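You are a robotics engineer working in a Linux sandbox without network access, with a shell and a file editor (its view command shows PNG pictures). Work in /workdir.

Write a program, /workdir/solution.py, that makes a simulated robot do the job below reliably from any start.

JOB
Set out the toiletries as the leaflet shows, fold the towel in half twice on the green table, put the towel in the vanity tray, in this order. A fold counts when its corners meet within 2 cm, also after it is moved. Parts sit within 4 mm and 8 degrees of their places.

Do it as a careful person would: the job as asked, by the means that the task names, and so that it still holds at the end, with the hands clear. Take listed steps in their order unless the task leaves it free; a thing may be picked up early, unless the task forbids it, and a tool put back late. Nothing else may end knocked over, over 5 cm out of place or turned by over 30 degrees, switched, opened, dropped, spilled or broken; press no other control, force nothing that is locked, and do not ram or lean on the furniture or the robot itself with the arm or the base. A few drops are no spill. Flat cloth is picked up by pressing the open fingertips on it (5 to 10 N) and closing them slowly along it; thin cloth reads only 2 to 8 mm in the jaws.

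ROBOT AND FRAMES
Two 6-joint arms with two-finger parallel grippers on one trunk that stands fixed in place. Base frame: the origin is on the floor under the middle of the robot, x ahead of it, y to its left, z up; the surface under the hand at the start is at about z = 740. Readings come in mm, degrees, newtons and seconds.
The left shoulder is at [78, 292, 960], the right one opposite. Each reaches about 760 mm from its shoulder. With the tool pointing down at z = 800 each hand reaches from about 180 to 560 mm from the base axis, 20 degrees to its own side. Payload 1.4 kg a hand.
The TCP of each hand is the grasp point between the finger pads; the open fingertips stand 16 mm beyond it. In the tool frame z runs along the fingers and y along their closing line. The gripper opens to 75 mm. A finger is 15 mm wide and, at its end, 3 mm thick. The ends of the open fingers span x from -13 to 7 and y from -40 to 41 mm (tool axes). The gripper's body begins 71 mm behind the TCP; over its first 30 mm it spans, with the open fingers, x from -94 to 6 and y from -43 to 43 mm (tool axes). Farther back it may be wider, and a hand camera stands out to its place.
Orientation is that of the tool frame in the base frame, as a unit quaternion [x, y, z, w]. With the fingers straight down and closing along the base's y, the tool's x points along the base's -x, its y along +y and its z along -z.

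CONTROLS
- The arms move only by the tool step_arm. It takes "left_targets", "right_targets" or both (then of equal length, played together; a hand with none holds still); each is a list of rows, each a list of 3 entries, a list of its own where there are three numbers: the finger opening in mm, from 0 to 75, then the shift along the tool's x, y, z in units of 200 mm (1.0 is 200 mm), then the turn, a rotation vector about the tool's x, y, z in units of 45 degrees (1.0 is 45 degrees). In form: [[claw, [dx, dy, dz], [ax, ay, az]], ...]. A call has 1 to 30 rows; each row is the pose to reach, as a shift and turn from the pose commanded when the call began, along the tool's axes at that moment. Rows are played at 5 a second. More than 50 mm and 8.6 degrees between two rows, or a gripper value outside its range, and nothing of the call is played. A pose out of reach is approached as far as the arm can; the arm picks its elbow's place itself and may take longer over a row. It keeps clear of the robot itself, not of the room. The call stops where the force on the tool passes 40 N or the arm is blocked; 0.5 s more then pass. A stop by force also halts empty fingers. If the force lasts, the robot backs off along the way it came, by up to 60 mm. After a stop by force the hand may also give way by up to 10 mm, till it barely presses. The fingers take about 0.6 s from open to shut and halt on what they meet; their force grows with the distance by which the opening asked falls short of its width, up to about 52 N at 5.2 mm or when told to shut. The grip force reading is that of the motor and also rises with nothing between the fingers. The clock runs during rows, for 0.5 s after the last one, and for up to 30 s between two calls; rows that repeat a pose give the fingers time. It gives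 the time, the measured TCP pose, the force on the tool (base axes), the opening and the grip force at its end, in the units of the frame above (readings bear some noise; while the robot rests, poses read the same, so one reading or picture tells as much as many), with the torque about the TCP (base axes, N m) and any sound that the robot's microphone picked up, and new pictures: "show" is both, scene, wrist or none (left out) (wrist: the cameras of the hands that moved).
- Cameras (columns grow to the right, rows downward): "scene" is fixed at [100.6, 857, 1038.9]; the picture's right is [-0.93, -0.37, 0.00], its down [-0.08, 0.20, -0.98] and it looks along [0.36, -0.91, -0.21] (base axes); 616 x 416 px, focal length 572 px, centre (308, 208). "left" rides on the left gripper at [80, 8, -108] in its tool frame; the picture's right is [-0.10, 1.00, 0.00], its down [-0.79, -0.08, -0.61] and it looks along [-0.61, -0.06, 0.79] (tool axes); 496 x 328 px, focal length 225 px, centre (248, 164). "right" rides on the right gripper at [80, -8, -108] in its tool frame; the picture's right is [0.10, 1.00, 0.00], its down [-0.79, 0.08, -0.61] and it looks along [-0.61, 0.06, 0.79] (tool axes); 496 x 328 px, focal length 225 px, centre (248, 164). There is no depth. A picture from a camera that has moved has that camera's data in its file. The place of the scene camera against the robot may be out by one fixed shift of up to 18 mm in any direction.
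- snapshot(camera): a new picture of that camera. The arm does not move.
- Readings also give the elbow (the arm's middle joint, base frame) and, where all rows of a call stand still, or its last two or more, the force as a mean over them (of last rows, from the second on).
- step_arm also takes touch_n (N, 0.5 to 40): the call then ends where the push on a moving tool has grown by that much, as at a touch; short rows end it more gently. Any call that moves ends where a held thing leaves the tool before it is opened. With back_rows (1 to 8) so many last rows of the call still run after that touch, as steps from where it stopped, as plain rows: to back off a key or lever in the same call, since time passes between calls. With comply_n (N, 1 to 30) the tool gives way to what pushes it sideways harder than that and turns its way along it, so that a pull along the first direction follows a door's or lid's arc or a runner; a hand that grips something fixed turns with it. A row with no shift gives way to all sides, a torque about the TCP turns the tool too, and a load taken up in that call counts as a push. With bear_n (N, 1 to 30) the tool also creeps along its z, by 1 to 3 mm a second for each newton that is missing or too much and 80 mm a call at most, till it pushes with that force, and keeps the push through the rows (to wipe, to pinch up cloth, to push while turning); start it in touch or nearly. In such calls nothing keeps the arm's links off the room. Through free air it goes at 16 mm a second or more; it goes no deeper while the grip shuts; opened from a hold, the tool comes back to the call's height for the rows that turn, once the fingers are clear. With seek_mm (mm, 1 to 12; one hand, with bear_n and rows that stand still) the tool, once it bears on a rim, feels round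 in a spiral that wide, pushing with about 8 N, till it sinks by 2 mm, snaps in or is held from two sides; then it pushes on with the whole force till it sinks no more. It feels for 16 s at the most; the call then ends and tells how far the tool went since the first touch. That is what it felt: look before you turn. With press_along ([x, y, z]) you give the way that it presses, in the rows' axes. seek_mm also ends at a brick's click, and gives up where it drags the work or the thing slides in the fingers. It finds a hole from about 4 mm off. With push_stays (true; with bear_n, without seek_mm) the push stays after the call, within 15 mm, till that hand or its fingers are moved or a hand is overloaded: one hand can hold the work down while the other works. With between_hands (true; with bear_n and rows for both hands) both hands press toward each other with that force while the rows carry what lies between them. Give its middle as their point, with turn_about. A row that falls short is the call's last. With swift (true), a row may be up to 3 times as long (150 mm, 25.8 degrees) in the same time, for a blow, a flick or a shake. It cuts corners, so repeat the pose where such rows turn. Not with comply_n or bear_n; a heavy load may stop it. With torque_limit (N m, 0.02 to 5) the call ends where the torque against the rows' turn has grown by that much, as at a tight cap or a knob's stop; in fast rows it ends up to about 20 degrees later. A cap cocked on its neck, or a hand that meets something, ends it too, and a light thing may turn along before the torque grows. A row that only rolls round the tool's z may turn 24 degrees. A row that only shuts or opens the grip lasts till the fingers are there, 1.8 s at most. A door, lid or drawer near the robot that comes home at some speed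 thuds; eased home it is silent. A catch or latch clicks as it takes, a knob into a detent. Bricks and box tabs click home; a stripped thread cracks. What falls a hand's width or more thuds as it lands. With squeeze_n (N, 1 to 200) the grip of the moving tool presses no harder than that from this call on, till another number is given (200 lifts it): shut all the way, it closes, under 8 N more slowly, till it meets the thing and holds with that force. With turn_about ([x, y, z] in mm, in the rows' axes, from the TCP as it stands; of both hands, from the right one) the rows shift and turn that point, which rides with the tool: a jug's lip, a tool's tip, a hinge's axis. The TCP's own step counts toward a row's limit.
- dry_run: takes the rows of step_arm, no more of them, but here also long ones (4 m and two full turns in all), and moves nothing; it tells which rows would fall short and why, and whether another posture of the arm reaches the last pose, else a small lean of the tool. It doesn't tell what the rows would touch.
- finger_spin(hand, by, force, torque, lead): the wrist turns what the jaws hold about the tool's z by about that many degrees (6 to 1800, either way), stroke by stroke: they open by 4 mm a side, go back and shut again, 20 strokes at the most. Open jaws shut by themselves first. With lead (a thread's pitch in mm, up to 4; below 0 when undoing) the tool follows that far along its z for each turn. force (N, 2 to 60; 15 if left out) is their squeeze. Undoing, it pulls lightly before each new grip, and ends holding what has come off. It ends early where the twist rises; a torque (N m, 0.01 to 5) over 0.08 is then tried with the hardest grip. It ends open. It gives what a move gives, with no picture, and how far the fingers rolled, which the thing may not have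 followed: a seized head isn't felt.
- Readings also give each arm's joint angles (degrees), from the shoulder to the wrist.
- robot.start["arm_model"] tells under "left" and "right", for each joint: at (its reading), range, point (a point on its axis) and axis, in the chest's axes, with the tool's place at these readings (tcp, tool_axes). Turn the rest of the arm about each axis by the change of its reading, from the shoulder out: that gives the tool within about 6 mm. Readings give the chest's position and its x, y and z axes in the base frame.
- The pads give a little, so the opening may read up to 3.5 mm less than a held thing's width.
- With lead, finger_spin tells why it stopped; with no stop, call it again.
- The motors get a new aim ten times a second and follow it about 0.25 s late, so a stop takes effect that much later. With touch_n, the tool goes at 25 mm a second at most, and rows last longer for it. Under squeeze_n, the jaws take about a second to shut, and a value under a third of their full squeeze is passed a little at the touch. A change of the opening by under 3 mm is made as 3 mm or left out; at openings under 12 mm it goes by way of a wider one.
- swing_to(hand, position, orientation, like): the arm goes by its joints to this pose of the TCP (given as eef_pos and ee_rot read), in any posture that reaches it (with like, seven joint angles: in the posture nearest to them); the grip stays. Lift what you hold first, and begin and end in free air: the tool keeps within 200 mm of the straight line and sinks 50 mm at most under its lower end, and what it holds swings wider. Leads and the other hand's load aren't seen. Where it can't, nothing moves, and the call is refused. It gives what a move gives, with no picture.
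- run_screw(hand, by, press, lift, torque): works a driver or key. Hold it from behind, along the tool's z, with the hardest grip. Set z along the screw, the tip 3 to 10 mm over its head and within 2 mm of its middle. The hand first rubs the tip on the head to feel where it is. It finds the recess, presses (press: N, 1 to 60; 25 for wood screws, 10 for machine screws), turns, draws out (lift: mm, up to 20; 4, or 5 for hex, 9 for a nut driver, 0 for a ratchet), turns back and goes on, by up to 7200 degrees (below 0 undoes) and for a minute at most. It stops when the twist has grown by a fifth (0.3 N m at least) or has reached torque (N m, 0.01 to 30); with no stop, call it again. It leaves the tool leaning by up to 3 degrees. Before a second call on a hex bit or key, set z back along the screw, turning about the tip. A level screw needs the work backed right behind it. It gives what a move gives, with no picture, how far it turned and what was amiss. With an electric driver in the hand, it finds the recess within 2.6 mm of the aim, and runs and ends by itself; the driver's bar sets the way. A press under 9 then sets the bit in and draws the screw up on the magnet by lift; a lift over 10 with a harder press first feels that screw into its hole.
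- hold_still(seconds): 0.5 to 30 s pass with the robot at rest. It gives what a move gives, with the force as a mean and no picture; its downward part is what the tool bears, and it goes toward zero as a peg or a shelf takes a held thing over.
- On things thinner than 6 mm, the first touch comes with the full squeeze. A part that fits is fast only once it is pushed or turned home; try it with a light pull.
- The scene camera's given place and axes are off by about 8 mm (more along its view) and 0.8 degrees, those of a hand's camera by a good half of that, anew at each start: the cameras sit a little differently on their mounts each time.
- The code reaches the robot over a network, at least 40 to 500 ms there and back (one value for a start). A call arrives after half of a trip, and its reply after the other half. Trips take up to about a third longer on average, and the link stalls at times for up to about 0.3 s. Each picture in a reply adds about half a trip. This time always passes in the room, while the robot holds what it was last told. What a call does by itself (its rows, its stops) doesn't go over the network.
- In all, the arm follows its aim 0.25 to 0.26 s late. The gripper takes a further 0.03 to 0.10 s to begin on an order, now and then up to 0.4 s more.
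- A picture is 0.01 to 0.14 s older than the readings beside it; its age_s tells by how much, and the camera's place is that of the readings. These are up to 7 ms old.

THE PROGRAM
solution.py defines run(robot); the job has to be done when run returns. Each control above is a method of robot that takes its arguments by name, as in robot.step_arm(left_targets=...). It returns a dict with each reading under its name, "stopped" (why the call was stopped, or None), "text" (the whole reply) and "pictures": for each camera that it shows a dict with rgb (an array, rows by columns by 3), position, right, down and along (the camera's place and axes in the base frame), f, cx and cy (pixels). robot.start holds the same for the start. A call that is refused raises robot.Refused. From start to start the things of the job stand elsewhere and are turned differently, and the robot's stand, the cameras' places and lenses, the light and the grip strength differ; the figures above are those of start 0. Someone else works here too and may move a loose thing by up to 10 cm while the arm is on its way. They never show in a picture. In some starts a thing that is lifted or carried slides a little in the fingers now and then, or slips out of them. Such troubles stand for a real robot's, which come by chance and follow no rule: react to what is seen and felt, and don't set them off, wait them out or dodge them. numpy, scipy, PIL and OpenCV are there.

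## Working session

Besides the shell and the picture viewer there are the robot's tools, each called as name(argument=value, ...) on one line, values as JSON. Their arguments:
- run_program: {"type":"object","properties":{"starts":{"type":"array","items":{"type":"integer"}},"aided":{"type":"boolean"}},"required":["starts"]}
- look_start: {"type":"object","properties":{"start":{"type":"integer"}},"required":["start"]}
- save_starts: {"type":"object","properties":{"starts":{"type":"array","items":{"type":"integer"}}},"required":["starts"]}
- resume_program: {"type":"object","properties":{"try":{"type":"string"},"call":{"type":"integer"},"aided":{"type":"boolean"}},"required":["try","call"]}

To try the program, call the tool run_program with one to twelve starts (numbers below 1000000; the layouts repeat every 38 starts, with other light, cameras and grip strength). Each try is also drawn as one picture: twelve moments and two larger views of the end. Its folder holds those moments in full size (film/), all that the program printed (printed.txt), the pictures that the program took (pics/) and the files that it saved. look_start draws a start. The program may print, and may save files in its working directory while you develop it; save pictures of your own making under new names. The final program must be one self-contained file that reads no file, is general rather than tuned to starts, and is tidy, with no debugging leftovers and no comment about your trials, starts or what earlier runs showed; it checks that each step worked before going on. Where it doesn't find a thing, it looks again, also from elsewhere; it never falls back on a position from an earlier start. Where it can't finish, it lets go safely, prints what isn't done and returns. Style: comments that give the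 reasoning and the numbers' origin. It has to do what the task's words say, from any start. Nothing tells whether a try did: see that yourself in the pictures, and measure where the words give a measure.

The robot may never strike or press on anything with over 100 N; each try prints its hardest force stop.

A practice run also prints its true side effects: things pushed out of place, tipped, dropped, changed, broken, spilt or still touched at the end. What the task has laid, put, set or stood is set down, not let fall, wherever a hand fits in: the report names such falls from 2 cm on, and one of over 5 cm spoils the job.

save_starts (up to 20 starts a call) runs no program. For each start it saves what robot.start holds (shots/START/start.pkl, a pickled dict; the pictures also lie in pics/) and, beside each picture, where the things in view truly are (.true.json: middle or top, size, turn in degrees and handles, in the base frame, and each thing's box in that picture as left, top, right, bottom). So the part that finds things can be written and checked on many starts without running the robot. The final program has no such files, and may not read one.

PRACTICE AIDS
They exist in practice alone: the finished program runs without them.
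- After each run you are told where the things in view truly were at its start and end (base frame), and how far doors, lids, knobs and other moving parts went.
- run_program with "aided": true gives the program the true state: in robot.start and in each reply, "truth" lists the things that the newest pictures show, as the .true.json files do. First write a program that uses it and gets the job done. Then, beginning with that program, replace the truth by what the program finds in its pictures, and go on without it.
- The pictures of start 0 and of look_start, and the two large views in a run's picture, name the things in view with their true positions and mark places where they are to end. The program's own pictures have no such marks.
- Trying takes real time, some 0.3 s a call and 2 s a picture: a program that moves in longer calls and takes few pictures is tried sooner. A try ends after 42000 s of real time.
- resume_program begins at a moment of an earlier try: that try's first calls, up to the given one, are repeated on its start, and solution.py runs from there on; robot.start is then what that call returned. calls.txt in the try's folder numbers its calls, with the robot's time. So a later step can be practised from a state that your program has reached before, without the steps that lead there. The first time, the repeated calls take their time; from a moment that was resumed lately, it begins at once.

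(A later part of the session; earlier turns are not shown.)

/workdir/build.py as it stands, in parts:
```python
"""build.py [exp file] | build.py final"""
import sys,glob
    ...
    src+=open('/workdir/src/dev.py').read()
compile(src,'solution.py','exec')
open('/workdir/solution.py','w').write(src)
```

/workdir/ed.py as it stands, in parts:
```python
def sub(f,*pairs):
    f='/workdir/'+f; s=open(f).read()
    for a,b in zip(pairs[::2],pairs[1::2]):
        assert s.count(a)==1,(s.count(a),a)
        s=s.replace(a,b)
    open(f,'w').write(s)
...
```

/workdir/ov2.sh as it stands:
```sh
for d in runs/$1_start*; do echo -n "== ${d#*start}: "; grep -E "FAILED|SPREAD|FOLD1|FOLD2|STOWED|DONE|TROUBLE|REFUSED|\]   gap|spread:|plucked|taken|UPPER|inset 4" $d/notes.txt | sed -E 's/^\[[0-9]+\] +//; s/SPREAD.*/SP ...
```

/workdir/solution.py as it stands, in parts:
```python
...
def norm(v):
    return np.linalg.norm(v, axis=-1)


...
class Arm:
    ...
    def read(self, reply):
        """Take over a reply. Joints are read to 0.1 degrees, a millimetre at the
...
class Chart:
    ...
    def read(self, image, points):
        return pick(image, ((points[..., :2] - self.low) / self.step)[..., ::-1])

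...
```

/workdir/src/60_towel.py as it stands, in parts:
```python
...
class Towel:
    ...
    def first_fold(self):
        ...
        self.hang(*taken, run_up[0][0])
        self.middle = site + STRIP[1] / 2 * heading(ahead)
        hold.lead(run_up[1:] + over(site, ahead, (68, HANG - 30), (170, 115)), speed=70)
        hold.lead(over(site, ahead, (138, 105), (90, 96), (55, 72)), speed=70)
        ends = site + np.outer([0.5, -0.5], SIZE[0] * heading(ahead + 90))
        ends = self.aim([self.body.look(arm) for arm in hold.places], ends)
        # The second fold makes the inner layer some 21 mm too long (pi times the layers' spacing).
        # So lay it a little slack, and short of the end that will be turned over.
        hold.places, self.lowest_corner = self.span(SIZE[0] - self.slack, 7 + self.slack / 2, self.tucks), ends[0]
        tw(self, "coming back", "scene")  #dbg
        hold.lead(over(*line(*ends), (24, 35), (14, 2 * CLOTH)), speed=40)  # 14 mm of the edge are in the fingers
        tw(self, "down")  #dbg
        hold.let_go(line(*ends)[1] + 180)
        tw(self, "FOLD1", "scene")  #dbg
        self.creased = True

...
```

run_program(starts=[1234,1243,1251,1252,1255,1256,1257,1258,1259,1260,1261,1288], aided=true)

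```text
start 1234: the program ran to its end; ended at 544 s after 373 calls; force stops 0; side effects: none; picture: runs/101_start1234/film.png
truly, at the start (base frame, mm): lotion bottle middle [430.0, 13.0, 779.0], turned 128.0 degrees; mouthwash bottle middle [344.0, -117.0, 779.0], turned 152.0 degrees; bath gel bottle middle [405.0, -411.0, 779.0], turned -161.0 degrees; dental kit middle [360.0, -515.0, 785.0], turned 126.0 degrees; wrapped soap middle [334.0, -284.0, 750.0], turned 35.0 degrees; towel middle [524.0, 189.0, 762.0], its own corners [[513.0, 224.0, 743.0], [621.0, 156.0, 743.0], [572.0, 96.0, 769.0], [410.0, 230.0, 743.0]], 28% lying open; green table top [630.0, 70.0, 740.0], turned -90.0 degrees; vanity tray top [520.0, -191.0, 746.0], turned -90.0 degrees; vanity tray middle [520.0, -225.0, 752.0], turned -90.0 degrees
truly, at the end (base frame, mm): lotion bottle middle [629.0, -328.0, 787.0], turned 97.0 degrees; mouthwash bottle middle [581.0, -329.0, 787.0], turned 118.0 degrees; bath gel bottle middle [531.0, -328.0, 787.0], turned -137.0 degrees; dental kit middle [481.0, -329.0, 793.0], turned 90.0 degrees; wrapped soap middle [421.0, -329.0, 768.0], turned 49.0 degrees; towel middle [392.0, 258.0, 746.0], its own corners [[343.0, 457.0, 743.0], [310.0, 63.0, 743.0], [305.0, 79.0, 749.0], [343.0, 461.0, 753.0]], 52% lying open; green table top [630.0, 70.0, 740.0], turned -90.0 degrees; vanity tray top [520.0, -191.0, 746.0], turned -90.0 degrees; vanity tray middle [520.0, -225.0, 752.0], turned -90.0 degrees
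              ~~~~~~~~~~~~^^^^^^^^^^^^^^^^^^^^^^^^
  File "solution.py", line 2220, in inspect
    note("  inset", layers, top_inset(view, corner, inward, layers), best is not None)  #dbg
                                                                     ^^^^
NameError: name 'best' is not defined

start 1243: the program ran to its end; ended at 618 s after 354 calls; force stops 0; side effects: none; picture: runs/101_start1243/film.png
truly, at the start (base frame, mm): lotion bottle middle [306.0, 49.0, 779.0], turned 71.0 degrees; mouthwash bottle middle [393.0, 148.0, 779.0], turned -16.0 degrees; bath gel bottle middle [375.0, 214.0, 779.0], turned 80.0 degrees; dental kit middle [314.0, -73.0, 785.0], turned -21.0 degrees; wrapped soap middle [325.0, -300.0, 750.0], turned -52.0 degrees; towel middle [502.0, 281.0, 761.0], its own corners [[509.0, 315.0, 743.0], [551.0, 198.0, 744.0], [473.0, 180.0, 775.0], [433.0, 384.0, 743.0]], 30% lying open; green table top [630.0, 170.0, 740.0], turned -90.0 degrees; vanity tray top [520.0, -91.0, 746.0], turned -90.0 degrees; vanity tray middle [520.0, -125.0, 752.0], turned -90.0 degrees
truly, at the end (base frame, mm): lotion bottle middle [630.0, -228.0, 787.0], turned 14.0 degrees; mouthwash bottle middle [581.0, -227.0, 787.0], turned -54.0 degrees; bath gel bottle middle [530.0, -229.0, 787.0], turned 30.0 degrees; dental kit middle [481.0, -229.0, 793.0], turned -90.0 degrees; wrapped soap middle [419.0, -229.0, 768.0], turned -85.0 degrees; towel middle [389.0, 289.0, 747.0], its own corners [[336.0, 487.0, 746.0], [300.0, 96.0, 743.0], [302.0, 118.0, 755.0], [341.0, 489.0, 752.0]], 52% lying open; green table top [630.0, 170.0, 740.0], turned -90.0 degrees; vanity tray top [520.0, -91.0, 746.0], turned -90.0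 degrees; vanity tray middle [520.0, -125.0, 752.0], turned -90.0 degrees
              ~~~~~~~~~~~~^^^^^^^^^^^^^^^^^^^^^^^^
  File "solution.py", line 2220, in inspect
    note("  inset", layers, top_inset(view, corner, inward, layers), best is not None)  #dbg
                                                                     ^^^^
NameError: name 'best' is not defined

start 1251: the program ran to its end; ended at 587 s after 377 calls; force stops 0; side effects: none; picture: runs/101_start1251/film.png
truly, at the start (base frame, mm): lotion bottle middle [468.0, -318.0, 779.0], turned 162.0 degrees; mouthwash bottle middle [342.0, -114.0, 779.0], turned 21.0 degrees; bath gel bottle middle [355.0, 53.0, 779.0], turned -141.0 degrees; dental kit middle [432.0, 57.0, 785.0], turned 46.0 degrees; wrapped soap middle [332.0, -245.0, 750.0], turned -83.0 degrees; towel middle [448.0, 294.0, 761.0], its own corners [[448.0, 334.0, 743.0], [525.0, 232.0, 743.0], [462.0, 184.0, 751.0], [349.0, 374.0, 743.0]], 28% lying open; green table top [630.0, 170.0, 740.0], turned -90.0 degrees; vanity tray top [520.0, -91.0, 746.0], turned -90.0 degrees; vanity tray middle [520.0, -125.0, 752.0], turned -90.0 degrees
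truly, at the end (base frame, mm): lotion bottle middle [629.0, -227.0, 787.0], turned 163.0 degrees; bath gel bottle middle [531.0, -228.0, 787.0], turned -163.0 degrees; dental kit middle [480.0, -229.0, 793.0], turned -89.0 degrees; wrapped soap middle [420.0, -229.0, 768.0], turned -110.0 degrees; towel middle [392.0, 270.0, 746.0], its own corners [[323.0, 464.0, 745.0], [329.0, 69.0, 743.0], [327.0, 81.0, 754.0], [325.0, 464.0, 757.0]], 51% lying open; green table top [630.0, 170.0, 740.0], turned -90.0 degrees; vanity tray top [520.0, -91.0, 746.0], turned -90.0 degrees; vanity tray middle [520.0, -125.0, 752.0], turned -90.0 degrees
              ~~~~~~~~~~~~^^^^^^^^^^^^^^^^^^^^^^^^
  File "solution.py", line 2220, in inspect
    note("  inset", layers, top_inset(view, corner, inward, layers), best is not None)  #dbg
                                                                     ^^^^
NameError: name 'best' is not defined

start 1252: the program ran to its end; ended at 657 s after 392 calls; force stops 0; side effects: none; picture: runs/101_start1252/film.png
truly, at the start (base frame, mm): lotion bottle middle [565.0, 117.0, 779.0], turned -154.0 degrees; mouthwash bottle middle [439.0, 0.0, 779.0], turned -74.0 degrees; bath gel bottle middle [440.0, 117.0, 779.0], turned -169.0 degrees; dental kit middle [474.0, -355.0, 785.0], turned -162.0 degrees; wrapped soap middle [431.0, -202.0, 750.0], turned 60.0 degrees; towel middle [560.0, 333.0, 761.0], its own corners [[561.0, 367.0, 743.0], [618.0, 254.0, 744.0], [551.0, 223.0, 774.0], [471.0, 428.0, 743.0]], 28% lying open; green table top [730.0, 170.0, 740.0], turned -90.0 degrees; vanity tray top [620.0, -91.0, 746.0], turned -90.0 degrees
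truly, at the end (base frame, mm): lotion bottle middle [731.0, -229.0, 787.0], turned -176.0 degrees; mouthwash bottle middle [679.0, -227.0, 787.0], turned -105.0 degrees; bath gel bottle middle [630.0, -228.0, 787.0], turned 137.0 degrees; dental kit middle [580.0, -228.0, 793.0], turned -90.0 degrees; wrapped soap middle [521.0, -229.0, 768.0], turned 45.0 degrees; towel middle [484.0, 270.0, 746.0], its own corners [[412.0, 462.0, 743.0], [427.0, 66.0, 743.0], [426.0, 79.0, 755.0], [411.0, 466.0, 753.0]], 52% lying open; green table top [730.0, 170.0, 740.0], turned -90.0 degrees; vanity tray top [620.0, -91.0, 746.0], turned -90.0 degrees
              ~~~~~~~~~~~~^^^^^^^^^^^^^^^^^^^^^^^^
  File "solution.py", line 2220, in inspect
    note("  inset", layers, top_inset(view, corner, inward, layers), best is not None)  #dbg
                                                                     ^^^^
NameError: name 'best' is not defined

start 1255: the program ran to its end; ended at 701 s after 381 calls; force stops 0; side effects: none; picture: runs/101_start1255/film.png
truly, at the start (base frame, mm): lotion bottle middle [430.0, 69.0, 779.0], turned 90.0 degrees; mouthwash bottle middle [443.0, -75.0, 779.0], turned 164.0 degrees; bath gel bottle middle [449.0, -278.0, 779.0], turned 85.0 degrees; dental kit middle [400.0, -146.0, 785.0], turned -89.0 degrees; wrapped soap middle [544.0, -404.0, 750.0], turned -158.0 degrees; towel middle [536.0, 372.0, 762.0], its own corners [[544.0, 408.0, 743.0], [600.0, 292.0, 743.0], [539.0, 264.0, 770.0], [454.0, 470.0, 743.0]], 30% lying open; green table top [730.0, 170.0, 740.0], turned -90.0 degrees; vanity tray top [620.0, -91.0, 746.0], turned -90.0 degrees; vanity tray middle [620.0, -125.0, 752.0], turned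 -90.0 degrees
truly, at the end (base frame, mm): lotion bottle middle [730.0, -228.0, 787.0], turned 47.0 degrees; mouthwash bottle middle [680.0, -229.0, 787.0], turned -177.0 degrees; bath gel bottle middle [629.0, -228.0, 787.0], turned 80.0 degrees; dental kit middle [579.0, -229.0, 793.0], turned -90.0 degrees; wrapped soap middle [520.0, -229.0, 768.0], turned -162.0 degrees; towel middle [491.0, 270.0, 746.0], its own corners [[423.0, 462.0, 743.0], [436.0, 70.0, 743.0], [424.0, 84.0, 754.0], [424.0, 468.0, 755.0]], 51% lying open; green table top [730.0, 170.0, 740.0], turned -90.0 degrees; vanity tray top [620.0, -91.0, 746.0], turned -90.0 degrees
       ~~~~~~~~~~~~^^^^^^^^^^^^^^^^^^^^^^^^^^^^^^^
  File "solution.py", line 2220, in inspect
    note("  inset", layers, top_inset(view, corner, inward, layers), best is not None)  #dbg
                                                                     ^^^^
NameError: name 'best' is not defined

start 1256: the program ran to its end; ended at 889 s after 547 calls; force stops 0; side effects: none; picture: runs/101_start1256/film.png
truly, at the start (base frame, mm): lotion bottle middle [329.0, -387.0, 779.0], turned 47.0 degrees; mouthwash bottle middle [305.0, 117.0, 779.0], turned 123.0 degrees; bath gel bottle middle [391.0, 57.0, 779.0], turned -28.0 degrees; dental kit middle [236.0, -207.0, 785.0], turned 74.0 degrees; wrapped soap middle [214.0, -274.0, 750.0], turned -172.0 degrees; towel middle [309.0, 242.0, 759.0], its own corners [[315.0, 272.0, 743.0], [362.0, 170.0, 744.0], [271.0, 117.0, 743.0], [235.0, 356.0, 743.0]], 32% lying open; green table top [530.0, 120.0, 740.0], turned -90.0 degrees; vanity tray top [420.0, -141.0, 746.0], turned -90.0 degrees; vanity tray middle [420.0, -175.0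, 752.0], turned -90.0 degrees; leaflet middle [695.0, -27.0, 873.0], turned -86.0 degrees
truly, at the end (base frame, mm): lotion bottle middle [530.0, -278.0, 787.0], turned 64.0 degrees; mouthwash bottle middle [480.0, -278.0, 787.0], turned 62.0 degrees; bath gel bottle middle [430.0, -278.0, 787.0], turned -75.0 degrees; dental kit middle [379.0, -279.0, 793.0], turned 90.0 degrees; wrapped soap middle [320.0, -279.0, 768.0], turned 158.0 degrees; towel middle [343.0, 244.0, 746.0], its own corners [[305.0, 445.0, 746.0], [243.0, 57.0, 743.0], [246.0, 72.0, 749.0], [306.0, 447.0, 757.0]], 52% lying open; vanity tray top [420.0, -141.0, 746.0], turned -90.0 degrees; vanity tray middle [420.0, -175.0, 752.0], turned -90.0 degrees
              ~~~~~~~~~~~~^^^^^^^^^^^^^^^^^^^^^^^^
  File "solution.py", line 2220, in inspect
    note("  inset", layers, top_inset(view, corner, inward, layers), best is not None)  #dbg
                                                                     ^^^^
NameError: name 'best' is not defined

start 1257: the program ran to its end; ended at 729 s after 402 calls; force stops 0; side effects: none; picture: runs/101_start1257/film.png
truly, at the start (base frame, mm): lotion bottle middle [403.0, 119.0, 779.0], turned -58.0 degrees; mouthwash bottle middle [442.0, -349.0, 779.0], turned -98.0 degrees; bath gel bottle middle [524.0, 89.0, 779.0], turned -15.0 degrees; dental kit middle [383.0, -205.0, 785.0], turned 98.0 degrees; wrapped soap middle [372.0, -386.0, 750.0], turned 74.0 degrees; towel middle [537.0, 314.0, 761.0], its own corners [[525.0, 342.0, 743.0], [629.0, 270.0, 743.0], [586.0, 215.0, 754.0], [420.0, 358.0, 743.0]], 29% lying open; green table top [680.0, 120.0, 740.0], turned -90.0 degrees; vanity tray top [570.0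, -141.0, 746.0], turned -90.0 degrees; vanity tray middle [570.0, -175.0, 752.0], turned -90.0 degrees
truly, at the end (base frame, mm): lotion bottle middle [679.0, -279.0, 787.0], turned -105.0 degrees; mouthwash bottle middle [630.0, -277.0, 787.0], turned -90.0 degrees; bath gel bottle middle [579.0, -279.0, 787.0], turned -55.0 degrees; dental kit middle [529.0, -278.0, 793.0], turned 90.0 degrees; wrapped soap middle [469.0, -278.0, 768.0], turned 92.0 degrees; towel middle [439.0, 231.0, 746.0], its own corners [[372.0, 424.0, 743.0], [370.0, 30.0, 743.0], [372.0, 45.0, 751.0], [374.0, 427.0, 754.0]], 54% lying open; green table top [680.0, 120.0, 740.0], turned -90.0 degrees; vanity tray top [570.0, -141.0, 746.0], turned -90.0 degrees; vanity tray middle [570.0, -175.0, 752.0], turned -90.0 degrees
              ~~~~~~~~~~~~^^^^^^^^^^^^^^^^^^^^^^^^
  File "solution.py", line 2220, in inspect
    note("  inset", layers, top_inset(view, corner, inward, layers), best is not None)  #dbg
                                                                     ^^^^
NameError: name 'best' is not defined

start 1258: the program ran to its end; ended at 685 s after 398 calls; force stops 0; side effects: none; picture: runs/101_start1258/film.png
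truly, at the start (base frame, mm): lotion bottle middle [428.0, -17.0, 779.0], turned 111.0 degrees; mouthwash bottle middle [376.0, -220.0, 779.0], turned -85.0 degrees; bath gel bottle middle [363.0, -148.0, 779.0], turned -58.0 degrees; dental kit middle [375.0, 35.0, 785.0], turned 71.0 degrees; wrapped soap middle [450.0, -449.0, 750.0], turned -15.0 degrees; towel middle [557.0, 177.0, 761.0], its own corners [[560.0, 204.0, 742.0], [613.0, 96.0, 744.0], [534.0, 76.0, 773.0], [476.0, 278.0, 743.0]], 28% lying open; green table top [680.0, 70.0, 740.0], turned -90.0 degrees; vanity tray top [570.0, -191.0, 746.0], turned -90.0 degrees; vanity tray middle [570.0, -225.0, 752.0], turned -90.0 degrees
truly, at the end (base frame, mm): lotion bottle middle [681.0, -329.0, 787.0], turned 67.0 degrees; mouthwash bottle middle [630.0, -329.0, 787.0], turned -104.0 degrees; bath gel bottle middle [581.0, -329.0, 787.0], turned -86.0 degrees; dental kit middle [530.0, -329.0, 793.0], turned 88.0 degrees; wrapped soap middle [469.0, -329.0, 768.0], turned 9.0 degrees; towel middle [444.0, 237.0, 746.0], its own corners [[379.0, 433.0, 743.0], [377.0, 39.0, 743.0], [376.0, 46.0, 749.0], [382.0, 435.0, 756.0]], 52% lying open; green table top [680.0, 70.0, 740.0], turned -90.0 degrees; vanity tray top [570.0, -191.0, 746.0], turned -90.0 degrees; vanity tray middle [570.0, -225.0, 752.0], turned -90.0 degrees
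              ~~~~~~~~~~~~^^^^^^^^^^^^^^^^^^^^^^^^
  File "solution.py", line 2220, in inspect
    note("  inset", layers, top_inset(view, corner, inward, layers), best is not None)  #dbg
                                                                     ^^^^
NameError: name 'best' is not defined

start 1259: the program ran to its end; ended at 707 s after 394 calls; force stops 0; side effects: none; picture: runs/101_start1259/film.png
truly, at the start (base frame, mm): lotion bottle middle [373.0, -16.0, 779.0], turned 157.0 degrees; mouthwash bottle middle [424.0, 129.0, 779.0], turned 86.0 degrees; bath gel bottle middle [393.0, -82.0, 779.0], turned 153.0 degrees; dental kit middle [385.0, -136.0, 785.0], turned -83.0 degrees; wrapped soap middle [479.0, -381.0, 750.0], turned -97.0 degrees; towel middle [518.0, 203.0, 762.0], its own corners [[519.0, 237.0, 743.0], [584.0, 131.0, 744.0], [510.0, 98.0, 772.0], [426.0, 290.0, 743.0]], 28% lying open; green table top [680.0, 120.0, 740.0], turned -90.0 degrees; vanity tray top [570.0, -141.0, 746.0], turned -90.0 degrees
truly, at the end (base frame, mm): lotion bottle middle [679.0, -278.0, 787.0], turned 138.0 degrees; mouthwash bottle middle [631.0, -279.0, 787.0], turned 44.0 degrees; bath gel bottle middle [581.0, -279.0, 787.0], turned -137.0 degrees; dental kit middle [531.0, -279.0, 793.0], turned -89.0 degrees; wrapped soap middle [471.0, -279.0, 768.0], turned -85.0 degrees; towel middle [443.0, 230.0, 746.0], its own corners [[364.0, 421.0, 743.0], [394.0, 25.0, 743.0], [395.0, 40.0, 761.0], [367.0, 421.0, 754.0]], 51% lying open; green table top [680.0, 120.0, 740.0], turned -90.0 degrees; vanity tray top [570.0, -141.0, 746.0], turned -90.0 degrees; vanity tray middle [570.0, -175.0, 752.0], turned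 -90.0 degrees
              ~~~~~~~~~~~~^^^^^^^^^^^^^^^^^^^^^^^^
  File "solution.py", line 2220, in inspect
    note("  inset", layers, top_inset(view, corner, inward, layers), best is not None)  #dbg
                                                                     ^^^^
NameError: name 'best' is not defined

start 1260: the program ran to its end; ended at 594 s after 368 calls; force stops 0; side effects: none; picture: runs/101_start1260/film.png
truly, at the start (base frame, mm): lotion bottle middle [419.0, 54.0, 779.0], turned 118.0 degrees; mouthwash bottle middle [395.0, -52.0, 779.0], turned 39.0 degrees; bath gel bottle middle [389.0, -157.0, 779.0], turned 139.0 degrees; dental kit middle [361.0, -311.0, 785.0], turned 155.0 degrees; wrapped soap middle [481.0, -402.0, 750.0], turned -109.0 degrees; towel middle [566.0, 309.0, 762.0], its own corners [[571.0, 336.0, 743.0], [628.0, 226.0, 743.0], [555.0, 202.0, 773.0], [486.0, 399.0, 743.0]], 28% lying open; green table top [680.0, 120.0, 740.0], turned -90.0 degrees; vanity tray top [570.0, -141.0, 746.0], turned -90.0 degrees; vanity tray middle [570.0, -175.0, 752.0], turned -90.0 degrees
truly, at the end (base frame, mm): mouthwash bottle middle [629.0, -278.0, 787.0], turned 9.0 degrees; bath gel bottle middle [581.0, -278.0, 787.0], turned 121.0 degrees; dental kit middle [529.0, -279.0, 793.0], turned 90.0 degrees; wrapped soap middle [470.0, -279.0, 768.0], turned -89.0 degrees; towel middle [443.0, 215.0, 746.0], its own corners [[367.0, 407.0, 743.0], [392.0, 12.0, 743.0], [387.0, 22.0, 756.0], [366.0, 406.0, 749.0]], 52% lying open; green table top [680.0, 120.0, 740.0], turned -90.0 degrees; vanity tray top [570.0, -141.0, 746.0], turned -90.0 degrees; vanity tray middle [570.0, -175.0, 752.0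], turned -90.0 degrees
              ~~~~~~~~~~~~^^^^^^^^^^^^^^^^^^^^^^^^
  File "solution.py", line 2220, in inspect
    note("  inset", layers, top_inset(view, corner, inward, layers), best is not None)  #dbg
                                                                     ^^^^
NameError: name 'best' is not defined

start 1261: the program ran to its end; ended at 700 s after 368 calls; force stops 0; side effects: none; picture: runs/101_start1261/film.png
truly, at the start (base frame, mm): lotion bottle middle [452.0, 135.0, 779.0], turned -22.0 degrees; mouthwash bottle middle [364.0, -148.0, 779.0], turned 84.0 degrees; bath gel bottle middle [369.0, -233.0, 779.0], turned 98.0 degrees; dental kit middle [385.0, -371.0, 785.0], turned 83.0 degrees; wrapped soap middle [443.0, 44.0, 750.0], turned -172.0 degrees; towel middle [533.0, 317.0, 760.0], its own corners [[525.0, 355.0, 743.0], [621.0, 281.0, 744.0], [591.0, 218.0, 752.0], [421.0, 371.0, 743.0]], 32% lying open; green table top [680.0, 120.0, 740.0], turned -90.0 degrees; vanity tray top [570.0, -141.0, 746.0], turned -90.0 degrees; vanity tray middle [570.0, -175.0, 752.0], turned -90.0 degrees
truly, at the end (base frame, mm): bath gel bottle middle [581.0, -279.0, 787.0], turned 90.0 degrees; dental kit middle [531.0, -278.0, 793.0], turned 90.0 degrees; wrapped soap middle [471.0, -279.0, 768.0], turned 141.0 degrees; towel middle [438.0, 239.0, 746.0], its own corners [[374.0, 434.0, 743.0], [364.0, 41.0, 743.0], [367.0, 57.0, 751.0], [378.0, 436.0, 754.0]], 52% lying open; green table top [680.0, 120.0, 740.0], turned -90.0 degrees; vanity tray top [570.0, -141.0, 746.0], turned -90.0 degrees; vanity tray middle [570.0, -175.0, 752.0], turned -90.0 degrees
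              ~~~~~~~~~~~~^^^^^^^^^^^^^^^^^^^^^^^^
  File "solution.py", line 2220, in inspect
    note("  inset", layers, top_inset(view, corner, inward, layers), best is not None)  #dbg
                                                                     ^^^^
NameError: name 'best' is not defined

start 1288: the program ran to its end; ended at 972 s after 577 calls; force stops 0; side effects: none; picture: runs/101_start1288/film.png
truly, at the start (base frame, mm): lotion bottle middle [498.0, 31.0, 779.0], turned -170.0 degrees; mouthwash bottle middle [346.0, 171.0, 779.0], turned -61.0 degrees; bath gel bottle middle [416.0, 131.0, 779.0], turned 146.0 degrees; dental kit middle [448.0, 84.0, 785.0], turned 20.0 degrees; wrapped soap middle [630.0, -22.0, 750.0], turned -7.0 degrees; towel middle [227.0, 544.0, 760.0], its own corners [[207.0, 569.0, 743.0], [317.0, 527.0, 743.0], [287.0, 434.0, 745.0], [108.0, 564.0, 743.0]], 31% lying open; green table top [431.0, 530.0, 740.0], turned -45.0 degrees; vanity tray top [538.0, 268.0, 746.0], turned -45.0 degrees; leaflet middle [693.0, 540.0, 873.0], turned -50.0 degrees; vanity tray middle [562.0, 244.0, 752.0], turned -45.0 degrees
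truly, at the end (base frame, mm): lotion bottle middle [714.0, 248.0, 787.0], turned 145.0 degrees; mouthwash bottle middle [678.0, 214.0, 787.0], turned -8.0 degrees; bath gel bottle middle [643.0, 178.0, 787.0], turned -179.0 degrees; dental kit middle [607.0, 142.0, 793.0], turned 134.0 degrees; wrapped soap middle [565.0, 100.0, 768.0], turned 43.0 degrees; towel middle [269.0, 496.0, 747.0], its own corners [[144.0, 659.0, 745.0], [268.0, 284.0, 743.0], [264.0, 309.0, 749.0], [144.0, 655.0, 752.0]], 53% lying open; green table top [431.0, 530.0, 740.0], turned -45.0 degrees; vanity tray top [538.0, 268.0, 746.0], turned -45.0 degrees
              ~~~~~~~~~~~~^^^^^^^^^^^^^^^^^^^^^^^^
  File "solution.py", line 2220, in inspect
    note("  inset", layers, top_inset(view, corner, inward, layers), best is not None)  #dbg
                                                                     ^^^^
NameError: name 'best' is not defined
```

```bash
cd /workdir && python3 - <<'E'
from ed import *
sub('src/60_towel.py',', best is not None)  #dbg',')  #dbg')
sub('build.py',"compile(src,'solution.py','exec')\n","""import dis,builtins,types
code=compile(src,'solution.py','exec'); G={}; exec(code,G)
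def walk(c):
    for i in dis.get_instructions(c):
        if i.opname=='LOAD_GLOBAL' and i.argval not in G and not hasattr(builtins,i.argval): raise SystemExit('UNDEFINED %s in %s'%(i.argval,c.co_name))
    for k in c.co_consts:
        if isinstance(k,types.CodeType): walk(k)
walk(code)
""")
E
python3 build.py && cat > an29.py <<'E'
"""first folds: true left overshoot and right shortfall, against the slack"""
import sys,re,glob,numpy as np
np.set_printoptions(linewidth=200,suppress=True,precision=1)
for run,s0 in (('083',8.5),('084',8.5),('085',8.5),('096',7),('097',7),('101',4.5))+tuple((r,0) for r in sys.argv[1:]):
  rows=[]
  for d in sorted(glob.glob(f'runs/{run}_start*')):
    try: T=open(d+'/notes.txt').read()
    except OSError: continue
    if '] FOLD1' not in T: continue
    part=T.split('] FOLD1 ')
    P=np.array(eval(re.match(r'(\[\[.*?\]\])',part[1])[1]),float)
    m=re.findall(r'\] down (\[\[.*?\]\]) tips (\[\[.*?\]\])',part[0])[-1]; D,t=(np.array(eval(x),float) for x in m)
    m=re.findall(r'\] pinched (\[\[.*?\]\]) tips (\[\[.*?\]\])',part[0])[-1]; H,h=(np.array(eval(x),float) for x in m)
    L=sorted(np.flatnonzero(D[:,1]>0),key=lambda i:D[i,2]); mate={0:1,1:0,2:3,3:2}; o=[L[0],L[1],mate[L[1]],mate[L[0]]]
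    P,D=P[o],D[o]
    rows.append([P[1,1]-P[0,1],P[2,1]-P[3,1],D[1,1]-D[0,1],D[2,1]-D[3,1],P[0,1]-P[3,1],D[1,1]-D[2,1],t[0,1]-t[1,1],np.linalg.norm(h[0]-h[1]),D[1,1]-t[0,1],t[1,1]-D[2,1],D[0,1]-t[0,1],t[1,1]-D[3,1]])
  R=np.array(rows)
  if len(R): print(run,s0,len(R),'\n mean',R.mean(0),'\n sd  ',R.std(0))
print('left right | at down left right | lower len, upper len, tip span down, tip span pinched, hem left right, lower-tip left right')
print(R)
E
python3 an29.py
```

```text
085 8.5 12 
 mean [  2.6  14.5  -0.3  21.1 393.8 371.6 339.7 346.4  11.3  20.6  11.7  41.7] 
 sd   [2.1 3.5 3.  3.2 1.9 4.1 3.9 4.4 3.  4.2 3.9 2.5]
096 7 12 
 mean [  2.8  15.7   1.4  18.1 393.2 376.9 340.4 348.4  13.1  23.4  11.7  41.5] 
 sd   [ 2.4  4.7  3.5  2.7  3.2  5.6  5.4 10.1  4.8  2.8  5.4  2.1]
097 7 12 
 mean [  2.8  15.9   0.8  19.8 394.1 374.4 341.1 348.5  12.2  21.2  11.3  40.9] 
 sd   [3.3 3.  2.4 4.2 2.7 5.4 4.1 6.9 2.7 2.9 4.4 1.8]
101 4.5 12 
 mean [  1.8  14.9   1.2  16.7 394.2 378.1 344.6 349.9  12.3  21.2  11.1  37.8] 
 sd   [2.6 4.6 2.7 3.7 1.3 3.7 1.3 7.1 1.9 2.5 1.6 1.9]
left right | at down left right | lower len, upper len, tip span down, tip span pinched, hem left right, lower-tip left right
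[[  4.   15.    2.   17.  395.  380.  346.  352.7  15.   19.   13.   36. ]
 [  3.   22.    2.   19.  392.  374.  344.  363.8  11.   19.    9.   38. ]
 [  0.   12.   -1.   15.  395.  379.  345.  349.4  10.   24.   11.   39. ]
 [  4.   13.    5.   22.  396.  377.  345.  344.1  14.   18.    9.   40. ]
 [  6.   14.    1.   16.  392.  375.  341.  340.1  12.   22.   11.   38. ]
 [  2.   15.    5.   15.  393.  383.  346.  358.   14.   23.    9.   38. ]
 [  3.   15.    0.   13.  394.  380.  345.  351.5  12.   23.   12.   36. ]
 [  2.    7.   -1.   11.  394.  382.  345.  342.3  12.   25.   13.   36. ]
 [  0.   15.   -2.   21.  396.  372.  344.  348.   11.   17.   13.   38. ]
 [ -1.   10.    6.   16.  395.  383.  345.  349.3  16.   22.   10.   38. ]
 [  2.   16.   -2.   12.  393.  379.  345.  341.8  11.   23.   13.   35. ]
 [ -4.   25.    0.   23.  395.  373.  344.  358.4  10.   19.   10.   42. ]]
```

```bash
cd /workdir && cat > an30.py <<'E'
import sys,re,glob,numpy as np
np.set_printoptions(linewidth=200,suppress=True,precision=2)
rows=[];names=[]
for d in sorted(glob.glob('runs/*_start*')):
    if int(d[5:8])<int(sys.argv[1]): continue
    try: T=open(d+'/notes.txt').read()
    except OSError: continue
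    part=T.split('] FOLD1 ')
    for k in range(1,len(part)):
      try:
        P=np.array(eval(re.match(r'(\[\[.*?\]\])',part[k])[1]),float)
        m=re.findall(r'\] down (\[\[.*?\]\]) tips (\[\[.*?\]\])',part[k-1])[-1]; D,t=(np.array(eval(x),float) for x in m)
        m=re.findall(r'\] pinched (\[\[.*?\]\]) tips (\[\[.*?\]\])',part[k-1])[-1]; H,h=(np.array(eval(x),float) for x in m)
        pre=part[k-1][:part[k-1].rindex('] pinched')]
        c=np.array([x.split() for x in re.findall(r'corner \w+ \[(.*?)\]',pre)[-2:]],float)
        c2=np.array([x.split() for x in re.findall(r'corner \w+ \[(.*?)\]',part[k-1])[-2:]],float)
        tk=np.array(re.findall(r'tucks \[(.*?)\]',pre)[-1].split(),float)
      except Exception as e: continue
      upper=pre.rfind('UPPER')>pre.rfind('SPREAD')
      L=sorted(np.flatnonzero(D[:,1]>0),key=lambda i:D[i,2]); mate={0:1,1:0,2:3,3:2}; o=[L[0],L[1],mate[L[1]],mate[L[0]]]
      P,D=P[o],D[o]
      rows.append([P[1,1]-P[0,1],P[2,1]-P[3,1],t[0,1]-t[1,1],np.linalg.norm(h[0]-h[1]),np.linalg.norm(c[0]-c[1]),np.linalg.norm(c2[0]-c2[1]),tk.sum(),upper,np.linalg.norm(H[o[1]]-H[o[2]])]); names.append(d[5:])
R=np.array(rows)
for up in (0,1):
  k=(R[:,7]==up)&(R[:,6]==0)&(abs(R[:,0])<15)&(abs(R[:,1]-14)<20); r=R[k]; print('upper',up,k.sum(),r.mean(0),r.std(0))
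  for name,y in (('left',r[:,0]),('right',r[:,1]),('diff',r[:,1]-r[:,0])):
    for cols in ([2],[2,3],[2,4],[2,4,5],[2,3,5]):
      X=np.c_[np.ones(len(r)),r[:,cols]-r[:,cols].mean(0)]; b=np.linalg.lstsq(X,y,rcond=None)[0]; print(' ',name,cols,b,'res %.2f'%(y-X@b).std())
print(R[R[:,6]>0])
E
python3 an30.py 70
```

```text
upper 0 84 [  2.65  16.02 340.96 348.23 396.5  400.61   0.     0.   381.45] [3.04 4.39 3.48 7.01 5.38 3.25 0.   0.   7.92]
  left [2] [ 2.65 -0.  ] res 3.04
  left [2, 3] [ 2.65  0.05 -0.13] res 2.90
  left [2, 4] [ 2.65 -0.   -0.13] res 2.96
  left [2, 4, 5] [ 2.65  0.03  0.   -0.44] res 2.68
  left [2, 3, 5] [ 2.65  0.05 -0.06 -0.39] res 2.66
  right [2] [16.02 -0.24] res 4.31
  right [2, 3] [16.02 -0.36  0.31] res 3.72
  right [2, 4] [16.02 -0.25  0.27] res 4.06
  right [2, 4, 5] [16.02 -0.28  0.14  0.43] res 3.87
  right [2, 3, 5] [16.02 -0.37  0.25  0.34] res 3.58
  diff [2] [13.37 -0.24] res 5.83
  diff [2, 3] [13.37 -0.41  0.45] res 4.96
  diff [2, 4] [13.37 -0.24  0.4 ] res 5.42
  diff [2, 4, 5] [13.37 -0.31  0.14  0.87] res 4.83
  diff [2, 3, 5] [13.37 -0.41  0.31  0.73] res 4.45
upper 1 29 [  1.48  13.14 345.14 345.54 405.3  399.79   0.     1.   373.65] [ 3.46  4.49  3.54  9.71  7.76  4.36  0.    0.   10.51]
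  left [2] [ 1.48 -0.18] res 3.40
  left [2, 3] [ 1.48 -0.12 -0.25] res 2.35
  left [2, 4] [ 1.48  0.02 -0.29] res 2.67
  left [2, 4, 5] [ 1.48  0.01 -0.26 -0.32] res 2.29
  left [2, 3, 5] [ 1.48 -0.12 -0.22 -0.18] res 2.23
  right [2] [13.14 -0.57] res 4.01
  right [2, 3] [13.14 -0.55 -0.1 ] res 3.89
  right [2, 4] [13.14 -0.64  0.1 ] res 3.94
  right [2, 4, 5] [13.14 -0.64  0.09  0.1 ] res 3.91
  right [2, 3, 5] [13.14 -0.55 -0.15  0.27] res 3.74
  diff [2] [11.66 -0.4 ] res 5.05
  diff [2, 3] [11.66 -0.43  0.15] res 4.83
  diff [2, 4] [11.66 -0.66  0.39] res 4.16
  diff [2, 4, 5] [11.66 -0.65  0.35  0.42] res 3.76
  diff [2, 3, 5] [11.66 -0.43  0.07  0.45] res 4.49
[[ -1.    11.   314.   333.23 397.36 404.74  16.6    0.   362.15]
 [  2.    12.   327.   336.08 401.38 400.62  14.13   0.   375.35]
 [  3.    12.   327.   338.03 398.05 401.81  13.4    0.   380.46]
 [ -2.    13.   323.   334.17 397.35 404.62  14.2    0.   369.15]
 [ -4.    19.   328.   335.42 399.7  402.58  15.1    0.   366.45]]
```

```bash
cd /workdir && python3 an23.py 075 076 077 085 096 097 | tail -6; python3 - <<'E'
from ed import *
sub('src/60_towel.py','7 + self.slack / 2','5 + self.slack / 2')
E
python3 build.py
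```

```text
0 5 0 [nan nan nan nan nan nan nan nan] [nan nan nan nan nan nan nan nan]
5 8 12 [ 6.82  0.48 12.17  1.67 14.   -3.   13.21 13.08] [0.84 0.96 2.15 3.86 2.55 4.97 4.09 4.92]
8 11 22 [ 9.18  0.47 12.55  2.77 12.59 -2.18 12.37 12.18] [0.71 0.61 2.06 2.5  3.05 3.51 3.42 2.21]
11 14 24 [12.08  0.77 14.62  2.71 11.42 -0.46  9.84 12.83] [0.76 1.22 2.97 3.69 3.28 5.82 3.33 3.74]
14 17 11 [15.24  0.21 16.82  1.73 12.64 -4.09 12.5  14.18] [0.81 0.31 3.64 2.05 1.97 6.33 3.4  1.85]
17 40 3 [ 18.66   0.65  24.33  -0.67   2.67 -10.    15.66  18.67] [1.03 0.88 2.87 2.05 4.19 2.16 1.41 2.05]/workdir/an23.py:21: RuntimeWarning: Mean of empty slice.
  k=(R[:,0]>=lo)&(R[:,0]<hi); print(lo,hi,k.sum(),R[k].mean(0),R[k].std(0))
numpy/_core/_methods.py:136: RuntimeWarning: invalid value encountered in divide
  ret = um.true_divide(
numpy/_core/_methods.py:222: RuntimeWarning: Degrees of freedom <= 0 for slice
  ret = _var(a, axis=axis, dtype=dtype, out=out, ddof=ddof,
numpy/_core/_methods.py:180: RuntimeWarning: invalid value encountered in divide
  arrmean = um.true_divide(arrmean, div, out=arrmean,
numpy/_core/_methods.py:211: RuntimeWarning: invalid value encountered in divide
  ret = um.true_divide(
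```

run_program(starts=[1234], aided=true)

```text
start 1234: the program ran to its end; ended at 1212 s after 761 calls; force stops 0; side effects: none; picture: runs/102_start1234/film.png
truly, at the start (base frame, mm): lotion bottle middle [430.0, 13.0, 779.0], turned 128.0 degrees; mouthwash bottle middle [344.0, -117.0, 779.0], turned 152.0 degrees; bath gel bottle middle [405.0, -411.0, 779.0], turned -161.0 degrees; dental kit middle [360.0, -515.0, 785.0], turned 126.0 degrees; wrapped soap middle [334.0, -284.0, 750.0], turned 35.0 degrees; towel middle [524.0, 189.0, 762.0], its own corners [[513.0, 224.0, 743.0], [621.0, 156.0, 743.0], [572.0, 96.0, 769.0], [410.0, 230.0, 743.0]], 28% lying open; green table top [630.0, 70.0, 740.0], turned -90.0 degrees; vanity tray top [520.0, -191.0, 746.0], turned -90.0 degrees; vanity tray middle [520.0, -225.0, 752.0], turned -90.0 degrees
truly, at the end (base frame, mm): lotion bottle middle [629.0, -328.0, 787.0], turned -150.0 degrees; mouthwash bottle middle [581.0, -328.0, 787.0], turned 124.0 degrees; bath gel bottle middle [529.0, -328.0, 787.0], turned -141.0 degrees; dental kit middle [481.0, -329.0, 793.0], turned 90.0 degrees; wrapped soap middle [419.0, -329.0, 768.0], turned 14.0 degrees; towel middle [481.0, -194.0, 759.0], its own corners [[410.0, -104.0, 749.0], [413.0, -108.0, 776.0], [414.0, -97.0, 760.0], [413.0, -104.0, 755.0]], 26% lying open; green table top [630.0, 70.0, 740.0], turned -90.0 degrees; vanity tray top [520.0, -191.0, 746.0], turned -90.0 degrees; vanity tray middle [520.0, -225.0, 752.0], turned -90.0 degrees
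```

```bash
cd /workdir && bash ov2.sh 102; grep -E "STAGED|STOWED|SMOOTHED|slid" runs/102_start1234/notes.txt | tail -7; ls runs/102_start1234/*.pkl
```

```text
== 1234: TROUBLE (right hand): the held thing left the tool|TROUBLE the dental kit is no longer where it was|TROUBLE (right hand): the held thing left the tool|SPREAD|FOLD1 [4, 16]|gap 15.71 13.97 4.50|FOLD2 [11]|inset 4 [ 4.18 -15.74 0. ]|STOWED 13|DONE|
[683]   slid [-5.91  9.87  0.35] [-8.4  5.7  4.2]
[692] STAGED mid [-40. 310.] axis 88 -178 size 192 135 top 777.00 z0 3 [[-6,-6,29],[6,-4,11],[2,-3,5]] D 12
[719] STOWED mid [-39.  31.] axis 91 -178 size 191 133 top 784.00 z0 9 [[-6,-3,28],[7,-4,11],[0,-3,6]] D 13
[730]   slid [  2.45 -13.46   4.05] [ 6.2 -8.1  0.9]
[732] SMOOTHED mid [-39.  31.] axis 91 -178 size 191 133 top 783.00 z0 9 [[-5,-3,27],[7,-4,11],[0,-3,6]] D 12
[743]   slid [  2.3  -13.94   4.1 ] [ 4.  -6.7  1.1]
[745] SMOOTHED mid [-39.  31.] axis 91 -178 size 191 133 top 783.00 z0 9 [[-4,-3,27],[7,-4,11],[0,-3,6]] D 11
runs/102_start1234/log.pkl
runs/102_start1234/state.pkl
runs/102_start1234/view0724_diag.pkl
runs/102_start1234/view0727_axis.pkl
runs/102_start1234/view0737_diag.pkl
runs/102_start1234/view0740_axis.pkl
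runs/102_start1234/view0750_diag.pkl
runs/102_start1234/view0753_axis.pkl
```

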